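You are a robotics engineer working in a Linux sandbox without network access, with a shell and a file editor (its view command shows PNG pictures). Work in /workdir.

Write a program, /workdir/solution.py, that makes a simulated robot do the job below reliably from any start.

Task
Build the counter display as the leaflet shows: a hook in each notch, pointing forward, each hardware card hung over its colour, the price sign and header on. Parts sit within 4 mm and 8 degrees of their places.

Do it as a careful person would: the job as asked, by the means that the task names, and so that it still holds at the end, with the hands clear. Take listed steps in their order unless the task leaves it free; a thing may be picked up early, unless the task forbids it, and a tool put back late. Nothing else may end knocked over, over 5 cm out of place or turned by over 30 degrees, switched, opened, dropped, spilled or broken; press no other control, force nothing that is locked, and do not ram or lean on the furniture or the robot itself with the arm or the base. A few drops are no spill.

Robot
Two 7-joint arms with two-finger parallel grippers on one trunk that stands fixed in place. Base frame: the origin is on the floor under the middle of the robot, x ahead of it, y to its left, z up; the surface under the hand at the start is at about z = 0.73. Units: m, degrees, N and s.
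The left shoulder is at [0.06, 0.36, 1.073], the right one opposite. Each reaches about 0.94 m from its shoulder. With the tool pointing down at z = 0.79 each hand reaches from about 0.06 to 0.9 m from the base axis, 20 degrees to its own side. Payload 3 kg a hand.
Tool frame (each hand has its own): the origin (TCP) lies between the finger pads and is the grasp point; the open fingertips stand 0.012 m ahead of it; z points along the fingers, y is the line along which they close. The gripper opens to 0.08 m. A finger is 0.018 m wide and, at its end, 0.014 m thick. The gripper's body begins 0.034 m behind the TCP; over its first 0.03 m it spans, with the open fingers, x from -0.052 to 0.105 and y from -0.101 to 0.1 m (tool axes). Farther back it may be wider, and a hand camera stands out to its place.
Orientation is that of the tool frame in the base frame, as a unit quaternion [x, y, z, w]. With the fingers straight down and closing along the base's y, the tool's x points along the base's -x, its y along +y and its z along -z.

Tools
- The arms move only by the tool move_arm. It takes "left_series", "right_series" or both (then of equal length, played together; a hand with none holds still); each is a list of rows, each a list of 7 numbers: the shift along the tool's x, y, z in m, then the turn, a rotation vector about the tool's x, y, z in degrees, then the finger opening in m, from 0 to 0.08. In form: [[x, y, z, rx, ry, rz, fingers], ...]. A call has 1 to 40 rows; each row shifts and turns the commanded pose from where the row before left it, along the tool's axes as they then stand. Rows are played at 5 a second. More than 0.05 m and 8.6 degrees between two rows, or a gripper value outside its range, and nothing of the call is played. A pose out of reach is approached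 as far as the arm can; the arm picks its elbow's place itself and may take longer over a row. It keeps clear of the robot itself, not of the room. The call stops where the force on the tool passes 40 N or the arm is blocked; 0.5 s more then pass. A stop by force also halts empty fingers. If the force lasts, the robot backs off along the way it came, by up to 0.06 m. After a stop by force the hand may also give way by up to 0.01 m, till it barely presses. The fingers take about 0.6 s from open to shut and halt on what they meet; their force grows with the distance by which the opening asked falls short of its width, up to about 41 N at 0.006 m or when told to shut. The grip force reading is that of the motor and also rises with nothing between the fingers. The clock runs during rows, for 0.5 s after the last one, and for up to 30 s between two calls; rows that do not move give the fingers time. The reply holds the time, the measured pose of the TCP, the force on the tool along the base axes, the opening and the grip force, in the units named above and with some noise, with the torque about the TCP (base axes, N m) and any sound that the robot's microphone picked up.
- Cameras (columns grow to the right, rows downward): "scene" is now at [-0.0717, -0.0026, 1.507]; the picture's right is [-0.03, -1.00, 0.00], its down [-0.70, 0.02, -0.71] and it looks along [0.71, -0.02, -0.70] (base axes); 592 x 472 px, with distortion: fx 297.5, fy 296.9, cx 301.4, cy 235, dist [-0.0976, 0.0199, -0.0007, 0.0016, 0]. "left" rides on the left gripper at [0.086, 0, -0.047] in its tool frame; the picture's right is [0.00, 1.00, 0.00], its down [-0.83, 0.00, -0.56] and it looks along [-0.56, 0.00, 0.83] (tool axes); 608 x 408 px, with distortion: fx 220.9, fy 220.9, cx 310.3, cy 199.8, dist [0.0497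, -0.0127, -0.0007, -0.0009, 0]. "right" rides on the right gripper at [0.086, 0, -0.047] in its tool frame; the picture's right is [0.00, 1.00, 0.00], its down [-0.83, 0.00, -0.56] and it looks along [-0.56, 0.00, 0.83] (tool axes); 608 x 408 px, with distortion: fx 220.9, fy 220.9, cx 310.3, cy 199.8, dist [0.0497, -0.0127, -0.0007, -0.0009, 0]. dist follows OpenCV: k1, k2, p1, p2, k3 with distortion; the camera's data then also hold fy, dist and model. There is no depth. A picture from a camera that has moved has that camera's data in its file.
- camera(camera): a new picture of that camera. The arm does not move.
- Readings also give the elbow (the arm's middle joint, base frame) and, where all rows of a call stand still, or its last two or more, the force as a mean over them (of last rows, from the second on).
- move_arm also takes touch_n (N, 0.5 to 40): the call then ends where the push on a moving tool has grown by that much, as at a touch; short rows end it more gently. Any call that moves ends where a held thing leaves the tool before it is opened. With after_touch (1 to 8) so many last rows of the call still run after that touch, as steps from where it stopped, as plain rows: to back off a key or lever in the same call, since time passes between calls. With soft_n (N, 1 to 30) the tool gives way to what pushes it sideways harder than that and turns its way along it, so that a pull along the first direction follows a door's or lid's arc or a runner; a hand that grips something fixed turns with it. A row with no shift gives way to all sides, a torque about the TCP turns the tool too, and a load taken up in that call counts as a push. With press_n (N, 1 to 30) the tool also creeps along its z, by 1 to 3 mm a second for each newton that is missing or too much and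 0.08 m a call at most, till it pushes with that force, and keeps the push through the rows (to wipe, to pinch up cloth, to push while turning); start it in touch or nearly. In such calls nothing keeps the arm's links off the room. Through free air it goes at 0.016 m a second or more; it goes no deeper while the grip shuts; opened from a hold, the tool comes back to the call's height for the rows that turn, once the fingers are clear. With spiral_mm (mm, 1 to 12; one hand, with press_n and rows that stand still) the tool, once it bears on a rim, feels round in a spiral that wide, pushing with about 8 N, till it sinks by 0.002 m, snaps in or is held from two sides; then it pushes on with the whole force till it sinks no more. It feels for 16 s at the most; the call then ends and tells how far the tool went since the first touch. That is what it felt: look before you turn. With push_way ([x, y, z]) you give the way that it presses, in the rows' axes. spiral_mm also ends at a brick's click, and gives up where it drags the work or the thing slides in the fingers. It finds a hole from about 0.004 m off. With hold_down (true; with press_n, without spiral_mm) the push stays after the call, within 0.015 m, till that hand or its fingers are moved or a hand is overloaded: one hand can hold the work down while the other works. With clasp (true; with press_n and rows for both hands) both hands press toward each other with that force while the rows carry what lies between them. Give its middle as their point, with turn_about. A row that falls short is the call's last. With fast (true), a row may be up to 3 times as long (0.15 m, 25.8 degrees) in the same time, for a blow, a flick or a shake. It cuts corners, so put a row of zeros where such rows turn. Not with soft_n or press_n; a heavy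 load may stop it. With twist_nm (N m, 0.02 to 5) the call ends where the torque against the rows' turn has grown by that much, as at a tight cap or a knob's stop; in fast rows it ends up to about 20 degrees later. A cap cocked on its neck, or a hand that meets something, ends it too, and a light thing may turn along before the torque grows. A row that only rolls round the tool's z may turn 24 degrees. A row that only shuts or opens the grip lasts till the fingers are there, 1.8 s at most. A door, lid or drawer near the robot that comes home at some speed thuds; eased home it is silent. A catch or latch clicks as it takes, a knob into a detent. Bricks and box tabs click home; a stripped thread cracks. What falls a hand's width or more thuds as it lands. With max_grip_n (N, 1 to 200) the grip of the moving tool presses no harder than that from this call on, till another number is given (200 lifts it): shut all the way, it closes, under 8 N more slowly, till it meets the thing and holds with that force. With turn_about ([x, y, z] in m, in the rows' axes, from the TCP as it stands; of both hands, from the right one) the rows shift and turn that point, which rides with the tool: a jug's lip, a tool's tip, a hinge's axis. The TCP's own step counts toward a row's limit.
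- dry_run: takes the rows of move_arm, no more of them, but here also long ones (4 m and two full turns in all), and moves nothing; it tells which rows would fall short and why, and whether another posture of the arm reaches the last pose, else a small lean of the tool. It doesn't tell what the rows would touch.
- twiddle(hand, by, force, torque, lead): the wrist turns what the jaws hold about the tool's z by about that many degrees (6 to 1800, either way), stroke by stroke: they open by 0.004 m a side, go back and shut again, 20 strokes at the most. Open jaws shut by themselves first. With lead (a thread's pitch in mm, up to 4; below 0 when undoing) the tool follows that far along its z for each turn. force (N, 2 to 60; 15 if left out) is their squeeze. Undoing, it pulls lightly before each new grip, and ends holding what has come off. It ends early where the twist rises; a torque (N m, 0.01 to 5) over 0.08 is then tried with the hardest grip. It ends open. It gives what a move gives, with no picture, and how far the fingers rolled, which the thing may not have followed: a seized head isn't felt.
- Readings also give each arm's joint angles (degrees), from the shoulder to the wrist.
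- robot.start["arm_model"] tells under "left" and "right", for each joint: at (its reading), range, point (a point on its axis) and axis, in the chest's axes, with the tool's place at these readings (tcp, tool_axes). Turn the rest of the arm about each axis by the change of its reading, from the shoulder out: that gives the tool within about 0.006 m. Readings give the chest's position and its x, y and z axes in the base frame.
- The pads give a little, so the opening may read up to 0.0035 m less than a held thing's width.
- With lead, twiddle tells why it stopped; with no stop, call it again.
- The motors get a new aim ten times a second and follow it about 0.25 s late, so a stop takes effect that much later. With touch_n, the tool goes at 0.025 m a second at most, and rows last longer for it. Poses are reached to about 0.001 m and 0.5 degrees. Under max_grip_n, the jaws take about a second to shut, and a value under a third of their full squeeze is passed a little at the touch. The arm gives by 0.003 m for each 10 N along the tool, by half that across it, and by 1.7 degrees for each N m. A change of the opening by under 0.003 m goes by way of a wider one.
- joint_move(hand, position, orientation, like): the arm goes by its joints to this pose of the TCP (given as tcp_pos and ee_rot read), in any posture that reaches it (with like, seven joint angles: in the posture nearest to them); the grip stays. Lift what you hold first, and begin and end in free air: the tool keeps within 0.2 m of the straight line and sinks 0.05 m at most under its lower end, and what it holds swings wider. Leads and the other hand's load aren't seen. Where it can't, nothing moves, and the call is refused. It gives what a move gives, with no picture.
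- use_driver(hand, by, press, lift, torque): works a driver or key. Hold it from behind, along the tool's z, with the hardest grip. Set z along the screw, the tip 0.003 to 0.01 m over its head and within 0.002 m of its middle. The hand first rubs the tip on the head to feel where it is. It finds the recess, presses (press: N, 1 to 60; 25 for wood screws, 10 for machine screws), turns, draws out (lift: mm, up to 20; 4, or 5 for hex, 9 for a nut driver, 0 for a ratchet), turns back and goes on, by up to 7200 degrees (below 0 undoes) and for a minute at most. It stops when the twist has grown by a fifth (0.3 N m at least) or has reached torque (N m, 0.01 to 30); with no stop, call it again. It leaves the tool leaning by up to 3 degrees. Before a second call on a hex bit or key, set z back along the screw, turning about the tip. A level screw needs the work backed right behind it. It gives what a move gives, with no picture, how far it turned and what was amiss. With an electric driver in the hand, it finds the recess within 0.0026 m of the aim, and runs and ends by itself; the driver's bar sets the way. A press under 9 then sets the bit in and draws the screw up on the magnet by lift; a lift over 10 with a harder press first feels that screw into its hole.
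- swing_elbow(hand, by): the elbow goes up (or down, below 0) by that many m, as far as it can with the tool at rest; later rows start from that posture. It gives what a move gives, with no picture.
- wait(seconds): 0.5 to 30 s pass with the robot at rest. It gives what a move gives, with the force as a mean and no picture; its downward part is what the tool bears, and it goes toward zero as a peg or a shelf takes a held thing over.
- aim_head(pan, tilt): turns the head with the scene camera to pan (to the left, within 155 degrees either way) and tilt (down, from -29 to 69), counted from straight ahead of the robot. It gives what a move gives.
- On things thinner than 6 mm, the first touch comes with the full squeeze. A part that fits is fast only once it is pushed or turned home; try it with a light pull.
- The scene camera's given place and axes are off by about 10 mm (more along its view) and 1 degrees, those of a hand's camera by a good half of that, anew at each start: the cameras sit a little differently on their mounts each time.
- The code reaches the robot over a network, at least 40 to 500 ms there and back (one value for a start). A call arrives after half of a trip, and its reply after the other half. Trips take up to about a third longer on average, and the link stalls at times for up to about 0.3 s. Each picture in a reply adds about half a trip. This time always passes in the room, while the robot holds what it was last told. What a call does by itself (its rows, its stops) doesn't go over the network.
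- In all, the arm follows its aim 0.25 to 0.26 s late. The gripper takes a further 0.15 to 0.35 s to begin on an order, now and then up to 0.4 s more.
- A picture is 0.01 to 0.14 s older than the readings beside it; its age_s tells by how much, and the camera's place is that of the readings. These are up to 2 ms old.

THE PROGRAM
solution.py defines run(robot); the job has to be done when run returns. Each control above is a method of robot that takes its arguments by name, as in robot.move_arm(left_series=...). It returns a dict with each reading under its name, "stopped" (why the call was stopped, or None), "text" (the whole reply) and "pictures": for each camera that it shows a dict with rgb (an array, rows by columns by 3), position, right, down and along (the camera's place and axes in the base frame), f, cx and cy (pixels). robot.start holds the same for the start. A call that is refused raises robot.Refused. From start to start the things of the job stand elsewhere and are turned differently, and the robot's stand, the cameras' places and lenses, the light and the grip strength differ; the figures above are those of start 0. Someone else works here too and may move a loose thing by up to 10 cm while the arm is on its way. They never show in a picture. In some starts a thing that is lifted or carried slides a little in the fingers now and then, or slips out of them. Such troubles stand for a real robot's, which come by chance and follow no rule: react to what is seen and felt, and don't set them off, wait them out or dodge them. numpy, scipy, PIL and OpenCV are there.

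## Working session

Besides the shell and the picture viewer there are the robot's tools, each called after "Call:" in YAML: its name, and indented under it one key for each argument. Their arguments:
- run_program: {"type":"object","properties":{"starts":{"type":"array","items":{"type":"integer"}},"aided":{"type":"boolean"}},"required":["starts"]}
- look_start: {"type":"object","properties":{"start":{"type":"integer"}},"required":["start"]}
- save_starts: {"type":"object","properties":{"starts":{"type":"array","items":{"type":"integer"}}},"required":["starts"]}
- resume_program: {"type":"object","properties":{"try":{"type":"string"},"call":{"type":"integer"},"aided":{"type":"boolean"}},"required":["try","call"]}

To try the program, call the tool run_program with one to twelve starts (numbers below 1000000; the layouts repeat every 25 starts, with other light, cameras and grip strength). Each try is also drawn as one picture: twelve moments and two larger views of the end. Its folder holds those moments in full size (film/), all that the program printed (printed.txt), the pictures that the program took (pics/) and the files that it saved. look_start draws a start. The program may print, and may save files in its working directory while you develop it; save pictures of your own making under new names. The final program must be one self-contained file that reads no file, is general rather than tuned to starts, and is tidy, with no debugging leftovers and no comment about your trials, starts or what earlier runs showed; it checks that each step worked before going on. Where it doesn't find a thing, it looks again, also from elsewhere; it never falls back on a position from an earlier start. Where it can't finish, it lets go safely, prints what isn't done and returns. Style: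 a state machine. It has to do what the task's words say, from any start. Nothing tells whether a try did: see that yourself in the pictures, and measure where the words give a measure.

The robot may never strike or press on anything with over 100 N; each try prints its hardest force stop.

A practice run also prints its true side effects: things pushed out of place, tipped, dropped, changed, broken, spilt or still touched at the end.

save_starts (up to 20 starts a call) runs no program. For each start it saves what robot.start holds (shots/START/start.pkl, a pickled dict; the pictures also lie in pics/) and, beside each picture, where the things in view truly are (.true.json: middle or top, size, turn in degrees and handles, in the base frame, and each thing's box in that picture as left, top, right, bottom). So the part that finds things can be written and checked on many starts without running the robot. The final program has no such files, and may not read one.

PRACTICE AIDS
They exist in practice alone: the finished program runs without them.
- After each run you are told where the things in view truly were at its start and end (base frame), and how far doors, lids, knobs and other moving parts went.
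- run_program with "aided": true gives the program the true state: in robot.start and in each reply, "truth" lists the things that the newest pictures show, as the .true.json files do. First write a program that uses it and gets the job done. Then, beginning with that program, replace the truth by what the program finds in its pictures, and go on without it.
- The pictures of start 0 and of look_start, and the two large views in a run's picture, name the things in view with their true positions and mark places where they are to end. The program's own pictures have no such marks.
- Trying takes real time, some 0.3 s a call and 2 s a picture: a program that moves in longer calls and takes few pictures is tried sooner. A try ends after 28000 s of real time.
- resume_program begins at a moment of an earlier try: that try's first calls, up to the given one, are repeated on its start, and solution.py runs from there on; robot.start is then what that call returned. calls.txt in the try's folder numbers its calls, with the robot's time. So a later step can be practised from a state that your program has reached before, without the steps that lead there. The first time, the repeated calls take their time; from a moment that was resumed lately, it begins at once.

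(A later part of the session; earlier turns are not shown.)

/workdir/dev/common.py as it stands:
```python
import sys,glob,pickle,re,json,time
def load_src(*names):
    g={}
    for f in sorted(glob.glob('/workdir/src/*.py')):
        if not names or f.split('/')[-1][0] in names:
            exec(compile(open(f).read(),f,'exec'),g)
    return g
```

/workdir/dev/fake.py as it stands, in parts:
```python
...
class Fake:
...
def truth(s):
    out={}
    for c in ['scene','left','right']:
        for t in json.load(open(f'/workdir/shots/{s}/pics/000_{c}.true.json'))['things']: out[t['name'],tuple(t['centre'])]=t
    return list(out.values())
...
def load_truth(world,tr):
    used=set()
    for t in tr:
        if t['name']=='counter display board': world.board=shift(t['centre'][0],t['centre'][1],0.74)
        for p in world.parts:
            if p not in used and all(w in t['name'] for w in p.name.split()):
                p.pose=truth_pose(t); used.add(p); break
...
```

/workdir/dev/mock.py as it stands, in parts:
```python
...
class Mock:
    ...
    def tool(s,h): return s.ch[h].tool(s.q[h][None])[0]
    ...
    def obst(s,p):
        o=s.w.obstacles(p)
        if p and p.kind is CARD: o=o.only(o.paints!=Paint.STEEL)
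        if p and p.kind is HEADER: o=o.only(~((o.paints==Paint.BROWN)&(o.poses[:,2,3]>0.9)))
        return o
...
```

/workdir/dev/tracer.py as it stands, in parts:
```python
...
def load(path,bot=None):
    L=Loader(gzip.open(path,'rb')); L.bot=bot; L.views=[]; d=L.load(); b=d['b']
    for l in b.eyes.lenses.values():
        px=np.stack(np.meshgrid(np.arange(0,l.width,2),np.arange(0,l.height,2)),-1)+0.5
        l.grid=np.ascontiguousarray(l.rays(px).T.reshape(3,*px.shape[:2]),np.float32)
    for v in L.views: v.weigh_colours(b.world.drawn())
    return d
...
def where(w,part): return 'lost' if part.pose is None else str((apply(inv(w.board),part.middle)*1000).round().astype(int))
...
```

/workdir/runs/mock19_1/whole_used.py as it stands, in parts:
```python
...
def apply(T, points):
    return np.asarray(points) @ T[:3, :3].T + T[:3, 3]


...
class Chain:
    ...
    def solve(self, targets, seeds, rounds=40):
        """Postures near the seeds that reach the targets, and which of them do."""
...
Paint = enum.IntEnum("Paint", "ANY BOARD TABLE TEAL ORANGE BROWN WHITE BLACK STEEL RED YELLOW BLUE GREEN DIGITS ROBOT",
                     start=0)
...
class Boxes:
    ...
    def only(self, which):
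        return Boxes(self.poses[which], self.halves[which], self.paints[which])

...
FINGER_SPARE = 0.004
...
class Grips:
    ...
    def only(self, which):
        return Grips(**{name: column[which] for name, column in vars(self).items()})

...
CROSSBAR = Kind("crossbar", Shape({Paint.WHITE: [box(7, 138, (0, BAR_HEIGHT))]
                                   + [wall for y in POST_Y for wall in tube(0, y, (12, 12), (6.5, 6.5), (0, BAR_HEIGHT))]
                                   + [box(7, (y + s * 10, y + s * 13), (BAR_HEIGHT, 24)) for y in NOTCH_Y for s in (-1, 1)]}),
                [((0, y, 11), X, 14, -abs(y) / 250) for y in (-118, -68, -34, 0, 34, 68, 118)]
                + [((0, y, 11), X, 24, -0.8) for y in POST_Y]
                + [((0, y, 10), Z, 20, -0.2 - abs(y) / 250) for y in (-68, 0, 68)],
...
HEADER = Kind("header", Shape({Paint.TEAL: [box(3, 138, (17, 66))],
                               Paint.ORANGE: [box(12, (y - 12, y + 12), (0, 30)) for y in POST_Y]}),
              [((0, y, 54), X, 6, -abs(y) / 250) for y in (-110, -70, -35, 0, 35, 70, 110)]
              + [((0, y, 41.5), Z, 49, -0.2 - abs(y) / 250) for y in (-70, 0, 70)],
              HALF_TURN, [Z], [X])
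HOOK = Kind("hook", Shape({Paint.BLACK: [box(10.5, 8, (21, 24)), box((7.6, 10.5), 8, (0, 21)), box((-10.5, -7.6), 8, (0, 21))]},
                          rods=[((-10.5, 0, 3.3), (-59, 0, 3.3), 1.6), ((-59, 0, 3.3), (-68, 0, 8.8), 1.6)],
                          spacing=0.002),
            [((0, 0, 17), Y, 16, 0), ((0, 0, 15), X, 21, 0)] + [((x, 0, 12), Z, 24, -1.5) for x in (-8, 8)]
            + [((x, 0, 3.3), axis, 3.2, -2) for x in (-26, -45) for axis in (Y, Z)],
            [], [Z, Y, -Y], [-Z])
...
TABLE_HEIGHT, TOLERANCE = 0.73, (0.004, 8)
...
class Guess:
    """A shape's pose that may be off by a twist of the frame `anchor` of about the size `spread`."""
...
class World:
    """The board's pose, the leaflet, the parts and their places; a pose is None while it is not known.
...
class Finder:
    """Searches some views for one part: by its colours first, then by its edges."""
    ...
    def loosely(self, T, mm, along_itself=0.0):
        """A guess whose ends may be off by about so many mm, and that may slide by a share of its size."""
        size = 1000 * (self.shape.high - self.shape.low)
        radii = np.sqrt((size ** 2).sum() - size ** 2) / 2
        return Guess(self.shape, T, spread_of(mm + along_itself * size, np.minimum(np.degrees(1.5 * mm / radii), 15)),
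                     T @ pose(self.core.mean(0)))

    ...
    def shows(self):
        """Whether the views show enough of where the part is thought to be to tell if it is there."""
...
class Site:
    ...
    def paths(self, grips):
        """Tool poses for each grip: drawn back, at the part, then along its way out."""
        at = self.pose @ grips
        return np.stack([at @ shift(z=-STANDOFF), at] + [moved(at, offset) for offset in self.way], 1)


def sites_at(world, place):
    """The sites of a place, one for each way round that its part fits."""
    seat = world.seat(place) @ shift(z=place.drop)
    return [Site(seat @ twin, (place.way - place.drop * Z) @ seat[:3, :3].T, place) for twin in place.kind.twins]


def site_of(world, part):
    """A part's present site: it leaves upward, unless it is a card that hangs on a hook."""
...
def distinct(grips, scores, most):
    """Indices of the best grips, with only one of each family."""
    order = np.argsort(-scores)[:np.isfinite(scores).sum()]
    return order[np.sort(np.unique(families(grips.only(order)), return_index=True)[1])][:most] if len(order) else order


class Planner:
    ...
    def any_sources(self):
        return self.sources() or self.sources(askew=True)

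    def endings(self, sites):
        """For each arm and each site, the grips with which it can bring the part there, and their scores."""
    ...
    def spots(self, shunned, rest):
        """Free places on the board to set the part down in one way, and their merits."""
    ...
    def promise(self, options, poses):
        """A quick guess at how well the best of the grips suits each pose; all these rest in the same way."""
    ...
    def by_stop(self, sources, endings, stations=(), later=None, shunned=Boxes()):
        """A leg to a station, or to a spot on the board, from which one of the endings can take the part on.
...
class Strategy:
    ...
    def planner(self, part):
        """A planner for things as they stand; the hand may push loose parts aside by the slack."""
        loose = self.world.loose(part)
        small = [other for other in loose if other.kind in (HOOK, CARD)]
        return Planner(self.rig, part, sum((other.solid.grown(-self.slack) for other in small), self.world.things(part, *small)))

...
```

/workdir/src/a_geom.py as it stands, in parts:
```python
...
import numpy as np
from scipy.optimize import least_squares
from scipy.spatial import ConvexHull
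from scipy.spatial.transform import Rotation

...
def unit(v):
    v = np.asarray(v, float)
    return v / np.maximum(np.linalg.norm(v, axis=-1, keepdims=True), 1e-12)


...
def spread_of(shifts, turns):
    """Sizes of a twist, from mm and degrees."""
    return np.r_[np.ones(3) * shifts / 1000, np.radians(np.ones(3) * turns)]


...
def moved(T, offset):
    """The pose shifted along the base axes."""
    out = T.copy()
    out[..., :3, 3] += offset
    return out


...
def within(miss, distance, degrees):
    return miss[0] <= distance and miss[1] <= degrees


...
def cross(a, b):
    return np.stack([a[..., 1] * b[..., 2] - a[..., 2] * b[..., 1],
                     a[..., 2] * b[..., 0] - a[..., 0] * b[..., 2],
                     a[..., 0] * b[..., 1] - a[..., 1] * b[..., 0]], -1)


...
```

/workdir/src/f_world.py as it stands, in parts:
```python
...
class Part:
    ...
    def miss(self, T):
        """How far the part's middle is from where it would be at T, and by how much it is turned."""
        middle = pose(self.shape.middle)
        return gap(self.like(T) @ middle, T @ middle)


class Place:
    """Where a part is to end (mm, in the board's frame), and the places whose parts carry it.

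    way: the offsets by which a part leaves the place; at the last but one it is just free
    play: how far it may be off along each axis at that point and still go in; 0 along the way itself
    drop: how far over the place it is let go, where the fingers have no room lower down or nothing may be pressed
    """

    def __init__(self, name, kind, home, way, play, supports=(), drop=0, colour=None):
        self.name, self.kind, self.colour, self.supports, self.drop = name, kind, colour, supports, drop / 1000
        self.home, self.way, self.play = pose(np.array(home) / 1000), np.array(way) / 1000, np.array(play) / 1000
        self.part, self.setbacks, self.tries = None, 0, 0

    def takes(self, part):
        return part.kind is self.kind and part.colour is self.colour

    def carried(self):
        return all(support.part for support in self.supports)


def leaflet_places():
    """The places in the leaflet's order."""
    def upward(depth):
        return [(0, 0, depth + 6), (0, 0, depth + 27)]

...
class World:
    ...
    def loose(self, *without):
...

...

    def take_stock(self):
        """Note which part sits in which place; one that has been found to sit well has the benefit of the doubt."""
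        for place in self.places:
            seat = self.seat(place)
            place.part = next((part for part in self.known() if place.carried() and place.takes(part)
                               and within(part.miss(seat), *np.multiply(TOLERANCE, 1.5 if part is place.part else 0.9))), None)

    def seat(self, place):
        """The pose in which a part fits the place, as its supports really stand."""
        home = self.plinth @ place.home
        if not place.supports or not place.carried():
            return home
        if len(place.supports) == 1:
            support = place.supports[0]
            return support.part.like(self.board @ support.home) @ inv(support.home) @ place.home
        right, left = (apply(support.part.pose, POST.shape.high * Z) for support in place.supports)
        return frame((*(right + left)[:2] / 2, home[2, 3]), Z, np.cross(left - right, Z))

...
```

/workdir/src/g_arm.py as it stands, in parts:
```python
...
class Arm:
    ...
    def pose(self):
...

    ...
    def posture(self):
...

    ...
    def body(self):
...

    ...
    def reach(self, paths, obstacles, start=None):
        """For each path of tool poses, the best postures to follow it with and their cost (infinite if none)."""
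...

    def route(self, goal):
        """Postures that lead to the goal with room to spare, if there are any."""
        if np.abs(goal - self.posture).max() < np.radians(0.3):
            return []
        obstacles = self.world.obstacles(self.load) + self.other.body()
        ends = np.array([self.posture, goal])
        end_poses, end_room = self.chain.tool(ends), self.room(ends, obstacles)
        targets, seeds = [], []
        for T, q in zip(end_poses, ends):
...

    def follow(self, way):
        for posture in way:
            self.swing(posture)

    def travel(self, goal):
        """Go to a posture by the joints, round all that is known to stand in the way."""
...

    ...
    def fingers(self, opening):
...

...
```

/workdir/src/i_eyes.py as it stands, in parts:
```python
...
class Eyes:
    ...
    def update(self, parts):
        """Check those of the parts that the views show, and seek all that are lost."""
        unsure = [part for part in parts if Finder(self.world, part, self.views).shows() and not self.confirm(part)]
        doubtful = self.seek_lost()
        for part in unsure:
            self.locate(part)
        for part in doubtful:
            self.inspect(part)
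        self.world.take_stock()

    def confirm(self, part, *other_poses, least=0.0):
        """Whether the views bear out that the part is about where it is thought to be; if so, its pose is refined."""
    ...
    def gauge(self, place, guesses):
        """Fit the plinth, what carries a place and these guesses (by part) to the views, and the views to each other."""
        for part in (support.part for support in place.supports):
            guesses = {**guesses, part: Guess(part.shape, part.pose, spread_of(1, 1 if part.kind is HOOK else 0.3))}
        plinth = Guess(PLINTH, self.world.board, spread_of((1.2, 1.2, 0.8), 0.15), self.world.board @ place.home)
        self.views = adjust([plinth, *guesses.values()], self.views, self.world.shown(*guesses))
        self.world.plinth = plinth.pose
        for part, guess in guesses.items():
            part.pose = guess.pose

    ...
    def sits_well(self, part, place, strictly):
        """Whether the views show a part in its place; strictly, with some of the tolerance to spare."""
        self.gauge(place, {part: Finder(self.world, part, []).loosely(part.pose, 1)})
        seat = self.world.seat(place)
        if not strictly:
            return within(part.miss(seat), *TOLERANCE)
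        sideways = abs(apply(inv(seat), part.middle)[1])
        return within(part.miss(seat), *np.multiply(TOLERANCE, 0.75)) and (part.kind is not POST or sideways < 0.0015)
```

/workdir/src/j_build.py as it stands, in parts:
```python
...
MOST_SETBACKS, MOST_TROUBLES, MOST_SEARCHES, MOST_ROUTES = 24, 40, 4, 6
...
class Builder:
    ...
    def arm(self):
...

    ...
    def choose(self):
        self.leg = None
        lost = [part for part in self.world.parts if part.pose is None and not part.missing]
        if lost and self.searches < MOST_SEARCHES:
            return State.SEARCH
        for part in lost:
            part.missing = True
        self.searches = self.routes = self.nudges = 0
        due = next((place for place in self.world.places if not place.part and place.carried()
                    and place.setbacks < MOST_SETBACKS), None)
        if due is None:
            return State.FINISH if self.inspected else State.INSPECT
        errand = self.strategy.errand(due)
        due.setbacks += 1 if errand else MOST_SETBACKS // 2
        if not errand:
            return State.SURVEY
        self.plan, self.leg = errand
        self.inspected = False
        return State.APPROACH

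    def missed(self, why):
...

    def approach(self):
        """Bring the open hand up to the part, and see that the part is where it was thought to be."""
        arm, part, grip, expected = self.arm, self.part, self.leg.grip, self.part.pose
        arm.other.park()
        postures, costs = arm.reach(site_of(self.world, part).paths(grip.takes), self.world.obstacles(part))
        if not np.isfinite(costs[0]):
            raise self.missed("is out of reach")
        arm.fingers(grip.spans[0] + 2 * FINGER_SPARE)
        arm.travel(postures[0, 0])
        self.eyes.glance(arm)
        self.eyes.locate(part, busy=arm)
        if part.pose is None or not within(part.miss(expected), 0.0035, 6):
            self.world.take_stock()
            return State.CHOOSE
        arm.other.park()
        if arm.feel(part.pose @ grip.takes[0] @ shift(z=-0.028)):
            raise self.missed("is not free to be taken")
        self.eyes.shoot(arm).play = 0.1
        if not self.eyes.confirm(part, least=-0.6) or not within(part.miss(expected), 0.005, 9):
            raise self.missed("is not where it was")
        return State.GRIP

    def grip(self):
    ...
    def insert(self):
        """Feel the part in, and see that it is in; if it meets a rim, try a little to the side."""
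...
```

```bash
cd /workdir && python - <<'E'
import re
def sub(f,a,b,n=1):
    s=open(f).read(); assert s.count(a)>=1,(f,a); open(f,'w').write(s.replace(a,b) if n==0 else s.replace(a,b,n))
sub('src/a_geom.py','from scipy.optimize import least_squares\n','from scipy.optimize import least_squares\nfrom scipy.sparse.csgraph import dijkstra\n')
s=open('src/g_arm.py').read()
a=s.index('    def route(self, goal):'); b=s.index('    def follow(self, way):')
s=s[:a]+'''    def vias(self, posture):
        """Postures some way up, back or to the side from this one."""
        T = self.chain.tool(posture[None])[0]
        home = unit((self.chain.shoulder - T[:3, 3]) * (1, 1, 0))
        offsets = [rise * Z + pull * home + side * np.cross(Z, home)
                   for rise, pull in ((0.06, 0), (0.12, 0), (0.12, 0.05), (0.2, 0.02), (0.2, 0.12), (0.03, 0.12), (0.3, 0.2))
                   for side in (0, -0.07, 0.07)] + [-0.08 * T[:3, 2], 0.06 * (Z - T[:3, 2])]
        postures, good = self.chain.solve(np.array([moved(T, offset) for offset in offsets]), np.tile(posture, (len(offsets), 1)))
        return postures[good]

    def route(self, goal):
        """Postures that lead to the goal with room to spare, if there are any."""
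        if np.abs(goal - self.posture).max() < np.radians(0.3):
            return []
        obstacles = self.world.obstacles(self.load) + self.other.body()
        ends = np.array([self.posture, goal])
        end_points, end_room = self.chain.tool(ends)[:, :3, 3], self.room(ends, obstacles)
        middle = ends.mean(0) * (1, 0, 1, 0, 1, 1, 1) + np.radians([[0, a, 0, b, 0, 0, 0] for a, b in ((0, 100), (15, 85))])
        nodes = np.vstack([ends, *map(self.vias, ends), middle, self.parked])
        lengths = np.abs(nodes[:, None] - nodes) @ (0.8, 0.8, 0.5, 0.6, 0.3, 0.3, 0.2)

        def toll(a, b):
            """Nothing for a stretch with ample room, more for a tight one; less room will do near the ends."""
            Q = np.linspace(nodes[a], nodes[b], 3 + int(lengths[a, b] / 0.015))
            away = np.linalg.norm(self.chain.tool(Q)[:, None, :3, 3] - end_points, axis=2)
            room, least = self.room(Q, obstacles), np.minimum(0.7 * end_room, end_room - 0.001)
            return next((cost for cost, growth, ample in ((0, 0.2, 0.03), (0.5, 0.04, 0.014))
                         if (room > np.minimum((least + growth * away).min(1), ample)).all()), np.inf)

        costs, tried = lengths + 0.3, set()
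        while True:
            total, onward = dijkstra(costs, indices=1, return_predecessors=True)
            if np.isinf(total[0]):
                return None
            way = [0]
            while way[-1] != 1:
                way.append(onward[way[-1]])
            untried = [(a, b) for a, b in zip(way, way[1:]) if {(a, b), (b, a)}.isdisjoint(tried)]
            if not untried:
                return nodes[way[1:]]
            a, b = min(untried, key=min)
            tried.add((a, b))
            costs[[a, b], [b, a]] += toll(a, b)

'''+s[b:]
open('src/g_arm.py','w').write(s)

# world
sub('src/f_world.py','''        self.part, self.setbacks, self.tries = None, 0, 0
''','''        self.part, self.found, self.setbacks, self.tries = None, None, 0, 0
''')
sub('src/f_world.py','''    drop: how far over the place it is let go, where the fingers have no room lower down or nothing may be pressed
''','''    drop: how far over the place it is let go, where the fingers have no room lower down or nothing may be pressed
    part, found: the part that is in it, and the pose in which that was found to sit
''')
sub('src/f_world.py','''    def carried(self):
        return all(support.part for support in self.supports)
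''','''    def carried(self):
        return all(support.part for support in self.supports)

    def fill(self, part):
        self.part = part
        for place in (self, *self.supports):
            place.found = place.part.pose
''')
s=open('src/f_world.py').read()
a=s.index('    def take_stock(self):'); b=s.index('    def seat(self, place):')
s=s[:a]+'''    def bears(self, part):
        """Whether the part carries another one that is in its place, and so must be in its own."""
        return any(place.part and support.part is part for place in self.places for support in place.supports)

    def take_stock(self):
        """Note which parts have left their places, and which have come to sit in one."""
        for place in self.places:
            if place.part and not (place.carried() and within(place.part.miss(place.found), *np.multiply(TOLERANCE, 1.5))):
                place.part = None
            for part in self.loose():
                if (not place.part and place.carried() and place.takes(part)
                        and within(part.miss(self.seat(place)), *np.multiply(TOLERANCE, 0.9))):
                    place.fill(part)

'''+s[b:]
open('src/f_world.py','w').write(s)

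# eyes
sub('src/i_eyes.py','''        unsure = [part for part in parts if Finder(self.world, part, self.views).shows() and not self.confirm(part)]
''','''        shown = [part for part in parts if not self.world.bears(part) and Finder(self.world, part, self.views).shows()]
        unsure = [part for part in shown if not self.confirm(part)]
''')
sub('src/i_eyes.py','''        for part in (support.part for support in place.supports):
            guesses = {**guesses, part: Guess(part.shape, part.pose, spread_of(1, 1 if part.kind is HOOK else 0.3))}
''','''        for support in place.supports:
            spread = spread_of(1.2, 1.5 if support.kind is HOOK else 0.3)
            guesses = {**guesses, support.part: Guess(support.part.shape, support.found, spread)}
''')
sub('src/i_eyes.py','''        self.gauge(place, {part: Finder(self.world, part, []).loosely(part.pose, 1)})
''','''        if part.miss(self.world.seat(place))[0] > 0.012:
            return False
        self.gauge(place, {part: Finder(self.world, part, []).loosely(part.pose, 1)})
''')
# builder
sub('src/j_build.py','''        due = next((place for place in self.world.places if not place.part and place.carried()
                    and place.setbacks < MOST_SETBACKS), None)
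''','''        empty = [place for place in self.world.places if not place.part]
        due = next((place for place in empty if place.kind is empty[0].kind and place.setbacks < MOST_SETBACKS), None)
''')
sub('src/j_build.py','''        if not np.isfinite(costs[0]):
            raise self.missed("is out of reach")
        arm.fingers(grip.spans[0] + 2 * FINGER_SPARE)
        arm.travel(postures[0, 0])
''','''        arm.fingers(grip.spans[0] + 2 * FINGER_SPARE)
        way = arm.route(postures[0, 0]) if np.isfinite(costs[0]) else None
        if way is None:
            raise self.missed("is out of reach")
        arm.follow(way)
''')
sub('src/j_build.py','''            self.world.take_stock()
            place.part = part if well and place.carried() else None
            if not place.part:
                print(f"the {part.name} sits badly and is taken again")
''','''            if well:
                place.fill(part)
            else:
                print(f"the {part.name} sits badly and is taken again")
''')
sub('dev/mock.py','''        if p and p.kind is HEADER: o=''','''        if p and p.kind is CROSSBAR and abs(p.pose[0,3]-0.81)<0.003 and p.pose[2,3]>0.9066: o=o.only(o.paints!=Paint.BROWN)
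        if p and p.kind is HEADER: o=''')
E
python build.py && cd dev && cat > t_route2.py <<'E'
import sys; sys.path.insert(0,'/workdir/dev')
from tracer import *
for f in sys.argv[1:]:
    d=load(f); b=d['b']; arm=b.arm; part=b.part; grip=b.leg.grip
    if d['state']=='approach':
        postures,costs=arm.reach(site_of(b.world,part).paths(grip.takes),b.world.obstacles(part)); goal=postures[0,0]
    else: goal=b.leg.postures[-1]
    t=time.time(); w=arm.route(goal); print(f[-24:],'%.2f'%(time.time()-t),w if w is None or not len(w) else (arm.chain.tool(w)[:,:3,3]*1000).round().tolist())
E
python t_route2.py ../runs/mock19_1/state0563_approach.pk ../runs/mock10_0/state2349_approach.pk ../runs/mock19_1/state0608_carry.pk $(ls ../runs/mock10_0/*carry.pk | head -20)
```

```text
2534 lines
_1/state0563_approach.pk 0.26 [[557.0, 59.0, 1015.0], [695.0, 68.0, 815.0]]
_0/state2349_approach.pk 0.31 [[687.0, 9.0, 1019.0], [663.0, -60.0, 879.0], [663.0, -60.0, 819.0]]
k19_1/state0608_carry.pk 0.22 [[850.0, -174.0, 969.0], [764.0, -67.0, 1297.0], [575.0, -71.0, 839.0]]
k10_0/state0066_carry.pk 0.02 [[820.0, -190.0, 934.0], [652.0, -267.0, 804.0]]
k10_0/state0086_carry.pk 0.05 [[802.0, -180.0, 996.0]]
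k10_0/state0092_carry.pk 0.02 [[802.0, -180.0, 997.0]]
k10_0/state0121_carry.pk 0.01 [[799.0, 120.0, 961.0]]
k10_0/state0151_carry.pk 0.12 [[640.0, -83.0, 1028.0], [748.0, -31.0, 828.0]]
k10_0/state0180_carry.pk 0.11 [[644.0, -185.0, 1014.0], [809.0, -181.0, 989.0]]
k10_0/state0251_carry.pk 0.23 [[703.0, -302.0, 1005.0], [709.0, -230.0, 805.0]]
k10_0/state0271_carry.pk 0.08 [[708.0, -284.0, 1029.0], [809.0, -189.0, 999.0]]
k10_0/state0348_carry.pk 0.11 [[689.0, -218.0, 1006.0], [709.0, -213.0, 806.0]]
k10_0/state0366_carry.pk 0.08 [[705.0, -286.0, 1016.0], [801.0, -185.0, 999.0]]
k10_0/state0446_carry.pk 0.16 [[775.0, -269.0, 1139.0], [709.0, -254.0, 875.0], [709.0, -213.0, 806.0]]
k10_0/state0466_carry.pk 0.10 [[707.0, -282.0, 1033.0], [808.0, -187.0, 1003.0]]
k10_0/state0538_carry.pk 0.11 [[777.0, -265.0, 1143.0], [709.0, -234.0, 870.0], [709.0, -234.0, 810.0]]
k10_0/state0557_carry.pk 0.10 [[709.0, -280.0, 1028.0], [810.0, -185.0, 998.0]]
k10_0/state0626_carry.pk 0.22 [[703.0, -305.0, 1005.0], [709.0, -248.0, 923.0], [709.0, -232.0, 805.0]]
k10_0/state0646_carry.pk 0.09 [[708.0, -284.0, 1029.0], [809.0, -189.0, 999.0]]
k10_0/state0726_carry.pk 0.11 [[689.0, -218.0, 1006.0], [709.0, -213.0, 806.0]]
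k10_0/state0743_carry.pk 0.08 [[705.0, -286.0, 1016.0], [800.0, -183.0, 999.0]]
k10_0/state0822_carry.pk 0.18 [[775.0, -269.0, 1139.0], [709.0, -254.0, 875.0], [709.0, -213.0, 806.0]]
k10_0/state0842_carry.pk 0.11 [[707.0, -281.0, 1033.0], [808.0, -186.0, 1003.0]]
```

```bash
cd /workdir/dev && echo '{"troubles":8,"seconds":4500}' > opts.json && (python mock.py 10 0.1 2 & python mock.py 13 0.1 3; wait); cat > /workdir/dev/sm.sh <<'E'
#!/bin/sh
grep -v "^    gauge\|^    hand\|^    follow\|^  \(approach\|carry\|watch\|verify\|set_down\|board\)\|observer dist\|    touch" "$1/printed.txt" | sed 's/ (tilt \([0-9]*\) az \([-0-9]*\) cam [-+.0-9]*)/ <\1,\2>/g; s/ cpu [0-9]*$//' | cut -c1-${2:-170}
E
chmod +x sm.sh; ./sm.sh ../runs/mock10_2; ./sm.sh ../runs/mock13_3
```

```text
  survey #0 t=0
LEG right post: yellow card[ 155 -136    6] w44 right <15,4> -> [ -60. -225.    7.] <15,-0> real 38
   MOCK: slip yellow card
   MOCK: fell yellow card 108.89999999999999
   ! call 67 joint_move slipped []
carry: the yellow card has slipped out of the right hand
  recover #67 t=115
  search #68 t=117
LEG right post: yellow card[ 148 -156    5] w44 right <15,-2> -> [ -60. -250.    7.] <15,180> real 42
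   MOCK: slide yellow card [ 4.3  0.  -1.   0.   5.1  0. ]
LEG right post: post[100 240  95] w12 left <60,0> -> right post <60,-0> real 45
LEG left post: post[ 99 320  95] w18 left <45,-1> -> left post <45,-0> real 53
LEG price sign: price sign[-100 -300   21] w4 right <15,90> -> price sign <15,90> real 57
   MOCK: slide price sign [-0.5  0.  -2.4  0.  -1.5  0. ]
LEG crossbar: crossbar[-60   0  20] w24 right <15,85> -> crossbar <15,90> real 62
   MOCK: fell crossbar 115.19999999999999
    search crossbar 4 views trust 1.7 g/a 4.2 a 11475 e 0.63/3301 d 0.4 [158  -8  11] err [-0.   0.2  0. ] (yaw 0 tilt 90)
the crossbar sits badly and is taken again
NO ERRAND for crossbar
  survey #248 t=352
NO ERRAND for crossbar
  survey #282 t=412
  inspect #313 t=463
  finish #321 t=475
Not done: crossbar, hook over green, hook over blue, hook over yellow, hook over red, red card, yellow card, blue card, green card, header
end t=481 real 91 cpu 91 mem 393 calls 323 pics 126 troubles 1
TRUE: ['crossbar', 'hook over green', 'hook over blue', 'hook over yellow', 'hook over red', 'red card', 'yellow card', 'blue card', 'green card', 'header']
  survey #0 t=0
LEG right post: post[100 240  95] w12 left <60,1> -> right post <60,-0> real 40
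  RE-ROUTE right post: post[  84 -151  174] w12 left <60,3> -> left post <60,3> real 46
LEG right post: post[ 86 150 111] w18 right <60,1> -> right post <60,90> real 51
LEG left post: post[100 320  95] w12 left <15,0> -> left post <15,-1> real 56
LEG price sign: price sign[-100 -300   21] w4 right <15,90> -> price sign <15,89> real 60
LEG crossbar: crossbar[-60   0  20] w24 right <30,89> -> crossbar <30,90> real 64
   MOCK: fell crossbar 114.3
    search crossbar 4 views trust 2.3 g/a 4.1 a 11121 e 0.73/2735 d 0.7 [155 -39  10] err [-0.7 -0.  -1.3] (yaw 0 tilt 90)
the crossbar sits badly and is taken again
NO ERRAND for crossbar
  survey #249 t=349
NO ERRAND for crossbar
  survey #283 t=409
  inspect #314 t=460
  finish #322 t=472
Not done: crossbar, hook over green, hook over blue, hook over yellow, hook over red, red card, yellow card, blue card, green card, header
end t=478 real 95 cpu 92 mem 393 calls 324 pics 131 troubles 0
TRUE: ['crossbar', 'hook over green', 'hook over blue', 'hook over yellow', 'hook over red', 'red card', 'yellow card', 'blue card', 'green card', 'header']
```

```bash
cd /workdir/dev && python - <<'E'
s=open('mock.py').read()
s=s.replace("and p.pose[2,3]>0.9066: o=o.only(o.paints!=Paint.BROWN)",": o=o.only(~((o.paints==Paint.BROWN)&(o.poses[:,2,3]>0.9)))")
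open('mock.py','w').write(s)
E
cp -r ../runs/mock10_2 ../runs/keep_bar_behind; (python mock.py 10 0.1 4 & python mock.py 13 0.1 3; wait);  ./sm.sh ../runs/mock10_4; ./sm.sh ../runs/mock13_3
```

```text
  survey #0 t=0
LEG right post: yellow card[ 155 -136    6] w44 right <15,4> -> [ -60. -225.    7.] <15,-0> real 38
LEG right post: post[100 240  95] w12 left <60,1> -> right post <60,-0> real 41
insert: the post does not go into its place
  recover #183 t=221
  RE-ROUTE right post: post[  85 -151  194] w12 left <61,1> -> [-15. 325.  12.] <30,-93> real 53
LEG right post: post[-19 326   9] w12 left <0,4> -> right post <90,-0> real 54
LEG left post: post[ 99 320  95] w18 left <45,-1> -> left post <45,-0> real 58
LEG price sign: price sign[-100 -300   21] w4 right <15,90> -> price sign <15,90> real 62
LEG crossbar: crossbar[-60   0  20] w24 right <15,85> -> crossbar <15,90> real 67
LEG hook over green: hook[-157  295   12] w21 right <15,-30> -> hook over green <15,89> real 75
LEG hook over blue: hook[-88 309  12] w16 left <0,70> -> [-120.  275.   12.] <0,-25> real 81
LEG hook over blue: hook[-120  275   12] w21 right <30,-0> -> hook over blue <30,90> real 84
LEG hook over yellow: hook[-60 494   2] w21 left <30,151> -> hook over yellow <30,-89> real 89
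LEG hook over red: hook[ 89 369  12] w21 left <15,-103> -> hook over red <15,-89> real 94
LEG red card: red card[ -79 -377    8] w46 right <15,24> -> red card <75,1> real 98
LEG yellow card: yellow card[ -60 -225    7] w31 right <15,-90> -> yellow card <74,0> real 103
LEG blue card: blue card[  41 -329    8] w31 right <15,-99> -> blue card <76,-1> real 108
LEG green card: green card[-157 -190    9] w46 left <15,-74> -> green card <76,0> real 112
LEG header: header[-119   29   33] w6 right <45,85> -> header <45,90> real 117
  inspect #598 t=820
  finish #609 t=841
The display is built.
end t=844 real 125 cpu 122 mem 393 calls 610 pics 229 troubles 1
TRUE: all in place
  survey #0 t=0
LEG right post: post[100 240  95] w12 left <60,1> -> right post <60,-0> real 37
  RE-ROUTE right post: post[  84 -151  174] w12 left <60,3> -> left post <60,3> real 43
LEG right post: post[ 86 150 111] w18 right <60,1> -> right post <60,90> real 47
LEG left post: post[100 320  95] w12 left <15,0> -> left post <15,-1> real 51
LEG price sign: price sign[-100 -300   21] w4 right <15,90> -> price sign <15,89> real 55
LEG crossbar: crossbar[-60   0  20] w24 right <30,89> -> crossbar <30,90> real 59
LEG hook over green: hook[ -8 209  12] w21 left <0,-117> -> [-60. 175.  12.] <0,-2> real 68
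LEG hook over green: hook[-62 175  12] w21 right <15,1> -> hook over green <15,89> real 73
LEG hook over blue: hook[ 49 292  12] w21 left <0,-137> -> [-90. 250.  12.] <0,-2> real 80
LEG hook over blue: hook[-89 250  12] w21 right <30,29> -> hook over blue <30,90> real 84
LEG hook over yellow: hook[109 370  12] w21 left <30,85> -> hook over yellow <30,-90> real 90
   MOCK: slip hook
   MOCK: fell hook 84.3
   ! call 352 joint_move slipped []
carry: the hook has slipped out of the left hand
  recover #352 t=502
  search #353 t=504
LEG hook over yellow: hook[-67 468  -2] w21~ left <30,-90> -> [-90. 400.  12.] <60,-60> real 95
LEG hook over yellow: hook[-90 401  12] w21 left <30,-61> -> hook over yellow <30,-90> real 97
LEG hook over red: header[-125    1   34] w6 right <15,89> -> [-150.  250.   33.] <15,90> real 104
LEG hook over red: hook[-23  56   8] w21 left <15,-0> -> [-75.   0.   8.] <15,-90> real 107
LEG hook over red: hook[-75   1   8] w21 left <0,-115> -> [-90.   0.   8.] <0,-2> real 110
LEG hook over red: hook[-90   0   8] w21 left <0,-71> -> [-90.   0.   8.] <0,-2> real 113
LEG hook over red: hook[-90   1   8] w21 left <0,-91> -> [-90.   0.   8.] <0,-2> real 117
LEG hook over red: hook[-90   0   8] w21 left <0,-79> -> [-90.   0.   8.] <0,-2> real 120
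LEG hook over red: hook[-90   1   8] w21 left <0,-86> -> [-90.   0.   8.] <0,-2> real 123
LEG hook over red: hook[-90   1   8] w21 left <0,-87> -> [-90.   0.   8.] <0,-2> real 126
LEG hook over red: hook[-90   0   8] w21 left <0,-85> -> [-90.   0.   8.] <0,-2> real 129
LEG hook over red: hook[-90   1   8] w21 left <0,-87> -> [-90.   0.   8.] <0,-2> real 133
   MOCK: slide hook [ 2.5  0.   0.2  0.  -6.   0. ]
LEG hook over red: hook[-90   0   8] w21 left <0,-90> -> [-90.   0.   8.] <0,-2> real 136
LEG hook over red: hook[-90   0   8] w21 left <0,73> -> [-90.   0.   8.] <0,-2> real 139
LEG hook over red: hook[-90   0   8] w21 left <0,116> -> [-90.   0.   8.] <0,-2> real 142
LEG hook over red: hook[-90   0   8] w21 left <0,-125> -> [-90.   0.   8.] <0,-2> real 145
LEG hook over red: hook[-90   0   8] w21 left <0,63> -> [-90.   0.   8.] <0,-2> real 148
LEG hook over red: hook[-90   0   8] w21 left <0,-163> -> [-90.   0.   8.] <0,-2> real 151
LEG hook over red: hook[-90   0   8] w21 left <0,91> -> [-90.   0.   8.] <0,-2> real 154
LEG hook over red: hook[-90   0   8] w21 left <0,101> -> [-90.   0.   8.] <0,-2> real 157
LEG hook over red: hook[-90   0   8] w21 left <0,-109> -> [-90.   0.   8.] <0,-2> real 160
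LEG hook over red: hook[-90   1   8] w21 left <0,-81> -> [-90.   0.   8.] <0,-2> real 163
   MOCK: slide hook [-0.9 -0.   1.1  0.   2.   0. ]
LEG hook over red: hook[-90   0   8] w21 left <0,-90> -> [-90.   0.   8.] <0,-2> real 166
LEG hook over red: hook[-90   1   8] w21 left <0,-90> -> [-90.   0.   8.] <0,-2> real 169
LEG hook over red: hook[-90   1   8] w21 left <0,-82> -> [-90.   0.   8.] <0,-2> real 172
LEG hook over red: hook[-90   1   8] w21 left <0,-89> -> [-90.   0.   8.] <0,-2> real 175
  inspect #794 t=1132
  finish #803 t=1147
Not done: hook over red, red card, yellow card, blue card, green card, header
end t=1153 real 178 cpu 176 mem 394 calls 805 pics 277 troubles 1
TRUE: ['hook over red', 'red card', 'yellow card', 'blue card', 'green card', 'header']
```

```bash
cd /workdir/dev && ls ../runs/mock13_3/ | grep choose | sed -n 14,18p; cat t_plan.py; cat t_why.py | head -40; python t_plan.py 13 | cut -c1-170
```

```text
state0403_choose.pk
state0423_choose.pk
state0443_choose.pk
state0459_choose.pk
state0475_choose.pk
from fake import *
import os
def layout(n):
    w=World(); rig=Rig(Fake(n),w); load_truth(w,truth(n)); f='/workdir/dev/lay%d.pkl'%n
    if os.path.exists(f):
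        w.board,w.leaflet.pose,ps=pickle.load(open(f,'rb'))
        for p,T in zip(w.parts,ps): p.pose=T
    else: w.leaflet.pose=w.board@shift(0.215,0.03,-0.004)@turn(Y,30)
    w.plinth=w.board
    for a in rig.arms: rig.readings[a.side+'_joint angles']=np.degrees(a.parked)
    return w,rig
def loc(w,x): return '(%d,%d)'%tuple((apply(inv(w.board),x)*1000).round()[:2])
if __name__=='__main__':
  for n in map(int,sys.argv[1:]):
    w,rig=layout(n); B=w.board; out=[]; t0=time.time(); S=Strategy(rig); skip=set(); legs=0
    for it in range(26):
        place=next((p for p in w.places if not p.part and p not in skip),None)
        if not place: break
        e=S.errand(place)
        if not e: out.append('NONE '+place.name); skip.add(place); continue
        leg=e[1]; p=leg.part; d=leg.destination; legs+=1
        old=w.place_of(p)
        if old: old.part=None
        if d.place is not place:
            out.append('%s%s%s>%s'%(p.name,loc(w,p.middle),'' if leg.grip.firm[0] else '~' if np.allclose(leg.grip.takes,leg.grip.poses) else '~~',d.place.name if d.place else loc(w,apply(d.pose,p.shape.middle))))
        p.pose=d.pose
        if d.place: d.place.part=p
    print(n,'%.0fs'%(time.time()-t0),legs,'legs;','; '.join(out),flush=True)
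from t_plan import *
for n in map(int,sys.argv[1:]):
    w,rig=layout(n); B=w.board
    fixed=(HOLDERS+PLINTH.solid).carried(B)+w.leaflet.solid
    for p in w.parts:
        P=Planner(rig,p)
        if P.sources(): continue
        t=time.time(); f=lambda S:[(len(g),round(sc.max(),1)) for a,g,sc in S]
        a=f(P.sources(True)); t=time.time()-t
        Q=Planner(rig,p,fixed); ax=p.pose[:3,0 if p.kind is HOOK else 2 if p.kind is CARD else 1]
        print(n,p.name,(apply(inv(B),p.middle)*1000).round().astype(int),'yaw %.0f'%np.degrees(np.arctan2(ax[1],ax[0])),'pinned' if P.pinned() else '','askew',a,'%.1fs'%t,'| alone',f(Q.sources()),f(Q.sources(True)),flush=True)
13 20s 18 legs; hook(-8,211)>(-135,250); hook(109,371)>(-150,250); hook(-67,467)~>(-60,400); yellow card(195,-290)~>(-105,-400); green card(-130,-211)>(-120,275)
```

```bash
cd /workdir/dev && cat > t_st.py <<'E'
import sys; sys.path.insert(0,'/workdir/dev')
from tracer import *
d=load(sys.argv[1]); b=d['b']; w=b.world; S=b.strategy
place=next(p for p in w.places if not p.part); part=[p for p in w.loose() if place.takes(p)][0]
print(place.name,where(w,part),part.pose[2,:3])
P=S.planner(part); sites=sites_at(w,place); src=P.any_sources(); end=P.endings(sites)
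for n,o in (('src',src),('end',end)):
    for a,g,sc in o:
        k=distinct(g,sc,40); print(n,a.side,len(g),[(int(g.widths[i]*1000),tuple(np.round(g.poses[i,:3,2],2).tolist()),round(float(sc[i]),1)) for i in k if g.poses[i,:3,0].sum()>0])
for rest in part.kind.stable:
    poses,m=P.spots(P.things,rest); a,c=P.promise(src,poses),P.promise(end,poses); print(rest[2,:3],len(poses),np.isfinite(a).sum(),np.isfinite(c).sum(),np.isfinite(a+c).sum(),(a+c+m).max())
t=time.time(); l=P.by_stop(src,end); print(l and (l.destination.pose[2,:3],l.score),time.time()-t)
E
python t_st.py ../runs/mock13_3/state0475_choose.pk
```

```text
hook over red [-90   1   8] [ 0. -1.  0.]
src left 291 [(21, (0.0, 0.97, 0.26), 1.7), (21, (0.0, 1.0, 0.0), 1.4), (21, (0.0, 0.97, -0.26), 1.0), (21, (0.0, 0.87, 0.5), 0.6), (24, (0.0, 1.0, 0.0), 0.2), (24, (-0.26, 0.97, 0.0), 0.2), (24, (0.26, 0.97, 0.0), 0.1), (24, (-0.5, 0.87, 0.0), 0.0), (3, (-0.26, 0.97, 0.0), -0.6), (3, (-0.26, 0.97, 0.0), -0.6), (3, (0.0, 1.0, 0.0), -0.7), (3, (0.0, 1.0, 0.0), -0.7), (3, (-0.5, 0.87, 0.0), -0.9), (24, (-0.71, 0.71, 0.0), -0.9), (3, (0.26, 0.97, 0.0), -1.1)]
src right 297 [(21, (0.0, 1.0, 0.0), 2.0), (21, (0.0, 0.97, 0.26), 1.9), (21, (0.0, 0.97, -0.26), 1.9), (21, (0.0, 0.87, 0.5), 0.4), (24, (0.0, 1.0, 0.0), 0.3), (24, (-0.26, 0.97, 0.0), 0.2), (24, (0.26, 0.97, 0.0), 0.1), (24, (-0.5, 0.87, 0.0), 0.0), (3, (-0.26, 0.97, 0.0), -0.6), (3, (-0.26, 0.97, 0.0), -0.6), (3, (0.0, 1.0, 0.0), -0.6), (3, (0.0, 1.0, 0.0), -0.7), (3, (-0.5, 0.87, 0.0), -0.9), (3, (0.26, 0.97, 0.0), -1.1), (24, (-0.71, 0.71, 0.0), -1.3)]
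end left 47 [(21, (0.0, -0.26, -0.97), 1.5), (21, (0.0, -0.5, -0.87), 1.5), (16, (0.26, 0.0, -0.97), 0.2)]
[ 0. -1.  0.] 1822 1822 0 0 -inf
[0. 0. 1.] 2032 0 1683 0 -inf
[0. 1. 0.] 1823 0 0 0 -inf
None 0.14252853393554688
```

```bash
cd /workdir/dev && cat fake.py; cat t_far2.py; cat viz.py | head -40; cat ../tr2.py | head -20
```

```text
from common import *
import json,numpy as np
G=load_src(); globals().update(G)
np.set_printoptions(precision=3,suppress=True,linewidth=160)
class Fake:
    class Refused(Exception): pass
    def __init__(s,n): s.start=pickle.load(open(f'/workdir/shots/{n}/start.pkl','rb'))
def truth(s):
    out={}
    for c in ['scene','left','right']:
        for t in json.load(open(f'/workdir/shots/{s}/pics/000_{c}.true.json'))['things']: out[t['name'],tuple(t['centre'])]=t
    return list(out.values())
def truth_pose(t):
    n,c,yaw=t['name'],np.array(t['centre']),t['yaw']; T=pose(c)@turn(Z,yaw+90)
    if 'hook' in n:
        if t['tilt']>60: T=pose(c)@turn(Z,yaw+90)@turn(X,90)
        return T@pose(-HOOK.shape.middle*[1,0,1])
    if 'card' in n: return T@turn(Y,-90) if t['tilt']>45 else T
    k={'display post':POST,'price sign':PRICE,'display crossbar':CROSSBAR,'header sign':HEADER}[n]
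    return T@pose(-k.shape.middle)
def load_truth(world,tr):
    used=set()
    for t in tr:
        if t['name']=='counter display board': world.board=shift(t['centre'][0],t['centre'][1],0.74)
        for p in world.parts:
            if p not in used and all(w in t['name'] for w in p.name.split()):
                p.pose=truth_pose(t); used.add(p); break
def lean(T):
    z=T[:3,2]; return 'tilt %.0f az %.0f cam_z %+.2f'%(np.degrees(np.arccos(-z[2])),np.degrees(np.arctan2(z[1],z[0])),T[2,0])
def show(leg):
    if not leg: return 'NONE'
    s='%s w%.0f sc %.2f | '%(leg.arm.side,leg.width*1000,leg.score)+str((leg.grip[:3,3]*1000).round().astype(int))
    if leg.source: s+=' from '+lean(leg.source.pose@leg.grip)+' '+str(np.degrees(leg.fetch[1]).round().astype(int))
    s+=' to '+leg.destination.kind+str(leg.destination.pose[:3,3])+lean(leg.destination.pose@leg.grip)+' '+str(np.degrees(leg.bring[1]).round().astype(int))
    return s+('\n      then '+show(leg.sequel) if leg.sequel else '')
def sites(kind,T,way): return [Site(T@t,way,'place') for t in kind.twins]
from t_plan import *
for n,name,loc in [(18,'hook',(211,329)),(4,'hook',(209,327)),(23,'crossbar',(161,-13)),(16,'red card',(173,-118))]:
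    w,rig=layout(n); B=w.board
    p=min((p for p in w.parts if p.name==name),key=lambda p:np.linalg.norm(apply(inv(B),p.middle)[:2]*1000-loc))
    print(n,name,B[:3,3],'origin',(inv(B)@p.pose)[:3,3]*1000,'R',p.pose[:3,:3].T.round(2).tolist(),'leaflet',(inv(B)@w.leaflet.pose)[:3,3])
    g=p.kind.grips; fixed=(HOLDERS+PLINTH.solid).carried(B)
    for a in rig.arms:
        T=p.pose@g.poses
        al=T[:,:3,2]; arm=T[:,:3,3]-0.207*al-a.chain.shoulder; ah=(arm*al).sum(-1); L=np.linalg.norm(arm,axis=1)
        st=np.hypot(ah,np.sqrt(np.maximum(L**2-ah**2,0))-0.088)
        gg=g.gaps(p.pose,w.ground(),0.005); gf=g.gaps(p.pose,fixed,0.005); gl=g.gaps(p.pose,w.leaflet.solid,0.005)
        for tag,m in (('ground',gg>0.0007),('+fixed',(gg>0.0007)&(gf>0.0007)),('+leaflet',(gg>0.0007)&(gf>0.0007)&(gl>0.0007))):
            if m.any():
                k=np.flatnonzero(m)[st[m].argmin()]; print('  ',a.side,tag,m.sum(),'least stretch %.3f'%st[k],'n<.717',(st[m]<0.717).sum(),'w',g.widths[k],lean(T[k]))
import cv2,numpy as np
def overlay(view,items,scale=3,crop=None,rot=True,blockers=None,Boxes=None):
    im=cv2.resize(view.rgb[...,::-1],None,fx=scale,fy=scale,interpolation=cv2.INTER_CUBIC)
    im=(255*(im/255.)**0.75).astype(np.uint8)
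    allp=[]
    for sh,T in items:
        p,t=view.seen_edges(sh,T,blockers if blockers is not None else type(view.blockers)())
        if not len(p): continue
        uv=(view.project(p)[0]+0.5)*scale-0.5; allp.append(uv)
        for u,v in uv: cv2.circle(im,(int(round(u*16)),int(round(v*16))),14,(255,0,255),-1,cv2.LINE_AA,4)
    if crop is not None:
        if isinstance(crop,tuple) and len(crop)==3:
            c=(view.project(np.array([crop[0]],float))[0][0]+0.5)*scale; w,h=crop[1:]
        else:
            w,h=crop; c=np.concatenate(allp).mean(0) if allp else np.array(im.shape[1::-1])/2
        im=cv2.getRectSubPix(im,(w,h),(float(round(c[0]))-0.5*(1-w%2),float(round(c[1]))-0.5*(1-h%2)))
    return np.ascontiguousarray(im[::-1,::-1]) if rot else im
def mont(ims,cols,out):
    H=max(i.shape[0] for i in ims);W=max(i.shape[1] for i in ims)
    ims=[np.pad(i,((0,H-i.shape[0]+2),(0,W-i.shape[1]+2),(0,0))) for i in ims]
    while len(ims)%cols: ims.append(np.zeros_like(ims[0]))
    cv2.imwrite(out,np.vstack([np.hstack(ims[i:i+cols]) for i in range(0,len(ims),cols)]))
def ortho(view,x,y,z,res=0.0005):
    xs=np.arange(x[1],x[0],-res);ys=np.arange(y[1],y[0],-res)
    P=np.stack([*np.meshgrid(xs,ys,indexing='ij'),np.full((len(xs),len(ys)),z)],-1)
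    uv,ok=view.project(P)
    return cv2.remap(view.rgb[...,::-1].copy(),uv.astype(np.float32),None,cv2.INTER_CUBIC)*ok[...,None].astype(np.uint8)
from tr import truth
import sys
for key in sys.argv[1:]:
  print('=====',key)
  for s in range(28):
    T=[t for t in truth(s) if key in t['name']]
    print(s,' | '.join('%s %.3f %.3f %.3f y%.0f t%.0f'%(t['name'][0] if key=='card' else '',*t['centre'],t['yaw'],t['tilt']) for t in T))
```

```bash
cd /workdir/dev && python - <<'E'
from fake import *
for n in range(25):
    out=[]
    w=World(); rig=Rig(Fake(n),w); T=truth(n); load_truth(w,T)
    for t in T:
        if any(k in t['name'] for k in ('hook','card','cross','header','price','post')):
            p=(apply(inv(w.board),t['centre'])*1000).round().astype(int)
            if p[0]>125 or abs(p[1])>430 or p[0]<-165 or (t['tilt']>8 and 'card' not in t['name']): out.append('%s%s y%d t%d'%(t['name'].replace('hardware ',''),p.tolist(),t['yaw'],t['tilt']))
    print(n,'%.2f'%w.board[1,3],'; '.join(out))
E
```

```text
0 -0.03 display hook[161, 333, 12] y-176 t0; red card[195, -254, -1] y-32 t88; green card[130, -338, 7] y171 t90; header sign[-181, 133, 28] y-86 t2
1 -0.13 display hook[-59, 531, 2] y-137 t0; yellow card[187, -218, 2] y-157 t90; blue card[128, -281, 7] y-20 t90
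2 -0.13 display hook[159, 376, 20] y-66 t30
3 -0.03 display hook[-60, 509, 2] y-83 t0; display hook[162, 506, 2] y80 t0; display hook[-210, 202, -2] y-39 t90; red card[-175, -341, 6] y118 t78; yellow card[142, -246, 7] y21 t90; green card[167, -394, 7] y155 t90
4 -0.03 display hook[209, 327, 2] y139 t0; red card[134, -217, 7] y35 t90; blue card[85, -450, 4] y40 t102; green card[-183, -297, 4] y80 t76
5 -0.03 display hook[-196, 237, -2] y-113 t90; display hook[68, 435, 12] y84 t0; display hook[162, 313, 20] y-36 t30; yellow card[-184, -214, 3] y13 t90; green card[184, -342, 3] y-14 t90
6 -0.13 display hook[138, 266, 12] y174 t0; display hook[-107, 530, 2] y159 t0; green card[182, -340, 3] y-2 t90
7 -0.03 display hook[216, 324, 2] y40 t0; red card[160, -240, 7] y155 t90; green card[153, -375, 7] y-123 t90
8 -0.03 display hook[59, 483, 2] y-83 t0; red card[179, -257, 5] y127 t102; yellow card[161, -148, 7] y-9 t90; blue card[170, -332, 7] y134 t90; green card[-177, -190, 5] y91 t76
9 -0.13 display hook[-167, 137, 12] y-172 t0; display hook[151, 291, 12] y5 t0; red card[171, -345, 7] y-145 t80
10 -0.03 display hook[-59, 494, 2] y151 t0; yellow card[154, -136, 7] y-176 t90
11 -0.03 display hook[-187, 204, -2] y-96 t90; display hook[202, 302, 2] y-179 t0; display hook[-74, 444, 12] y-109 t0; yellow card[194, -266, 0] y-56 t87
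12 -0.13 display hook[96, 435, 12] y146 t0; display hook[-13, 504, 2] y169 t0; blue card[163, -252, 7] y120 t90; header sign[-189, -19, 23] y91 t0
13 -0.03 display hook[-66, 468, -2] y163 t90; yellow card[195, -291, -3] y179 t90; blue card[133, -279, 7] y-15 t90
14 -0.13 yellow card[147, -226, 7] y152 t90; blue card[-174, -226, 7] y96 t75
15 -0.03 display hook[-45, 520, 2] y-129 t0; display hook[129, 365, 12] y112 t0; red card[34, -448, 7] y-6 t90; green card[142, -228, 7] y90 t90
16 -0.08 red card[173, -118, 6] y-64 t77; yellow card[129, -398, 7] y162 t90; green card[159, -177, 7] y-62 t90
17 -0.08 display hook[-10, 456, 12] y179 t0; display hook[38, 441, 12] y156 t0; display hook[130, 389, 12] y-24 t0; red card[-186, -162, 2] y-79 t110; green card[126, -376, 7] y162 t90
18 -0.13 display hook[211, 329, -2] y96 t90; display hook[-198, 254, -2] y-73 t90; yellow card[176, -401, 4] y180 t90; blue card[-197, -114, -2] y117 t85
19 -0.13 display crossbar[-22, -30, 16] y-89 t26; display hook[202, 338, 6] y94 t8; blue card[-189, -232, 3] y-162 t92
20 -0.03 display hook[-189, 87, 2] y13 t0; display hook[150, 253, 12] y176 t0; yellow card[176, -373, 6] y-51 t79
21 -0.13 display hook[-97, 512, 2] y164 t0; red card[153, 19, 7] y-167 t90
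22 -0.13 display hook[86, 433, 12] y-116 t0; display hook[-20, 439, 12] y105 t0; blue card[162, -198, 7] y127 t90
23 -0.08 display crossbar[161, -13, 12] y-90 t0; red card[142, -276, 7] y-163 t90
24 -0.03 display hook[160, 382, 12] y-165 t0; display hook[-50, 435, 12] y-140 t0; blue card[104, -454, 3] y73 t95; green card[-179, -225, 4] y11 t86
```

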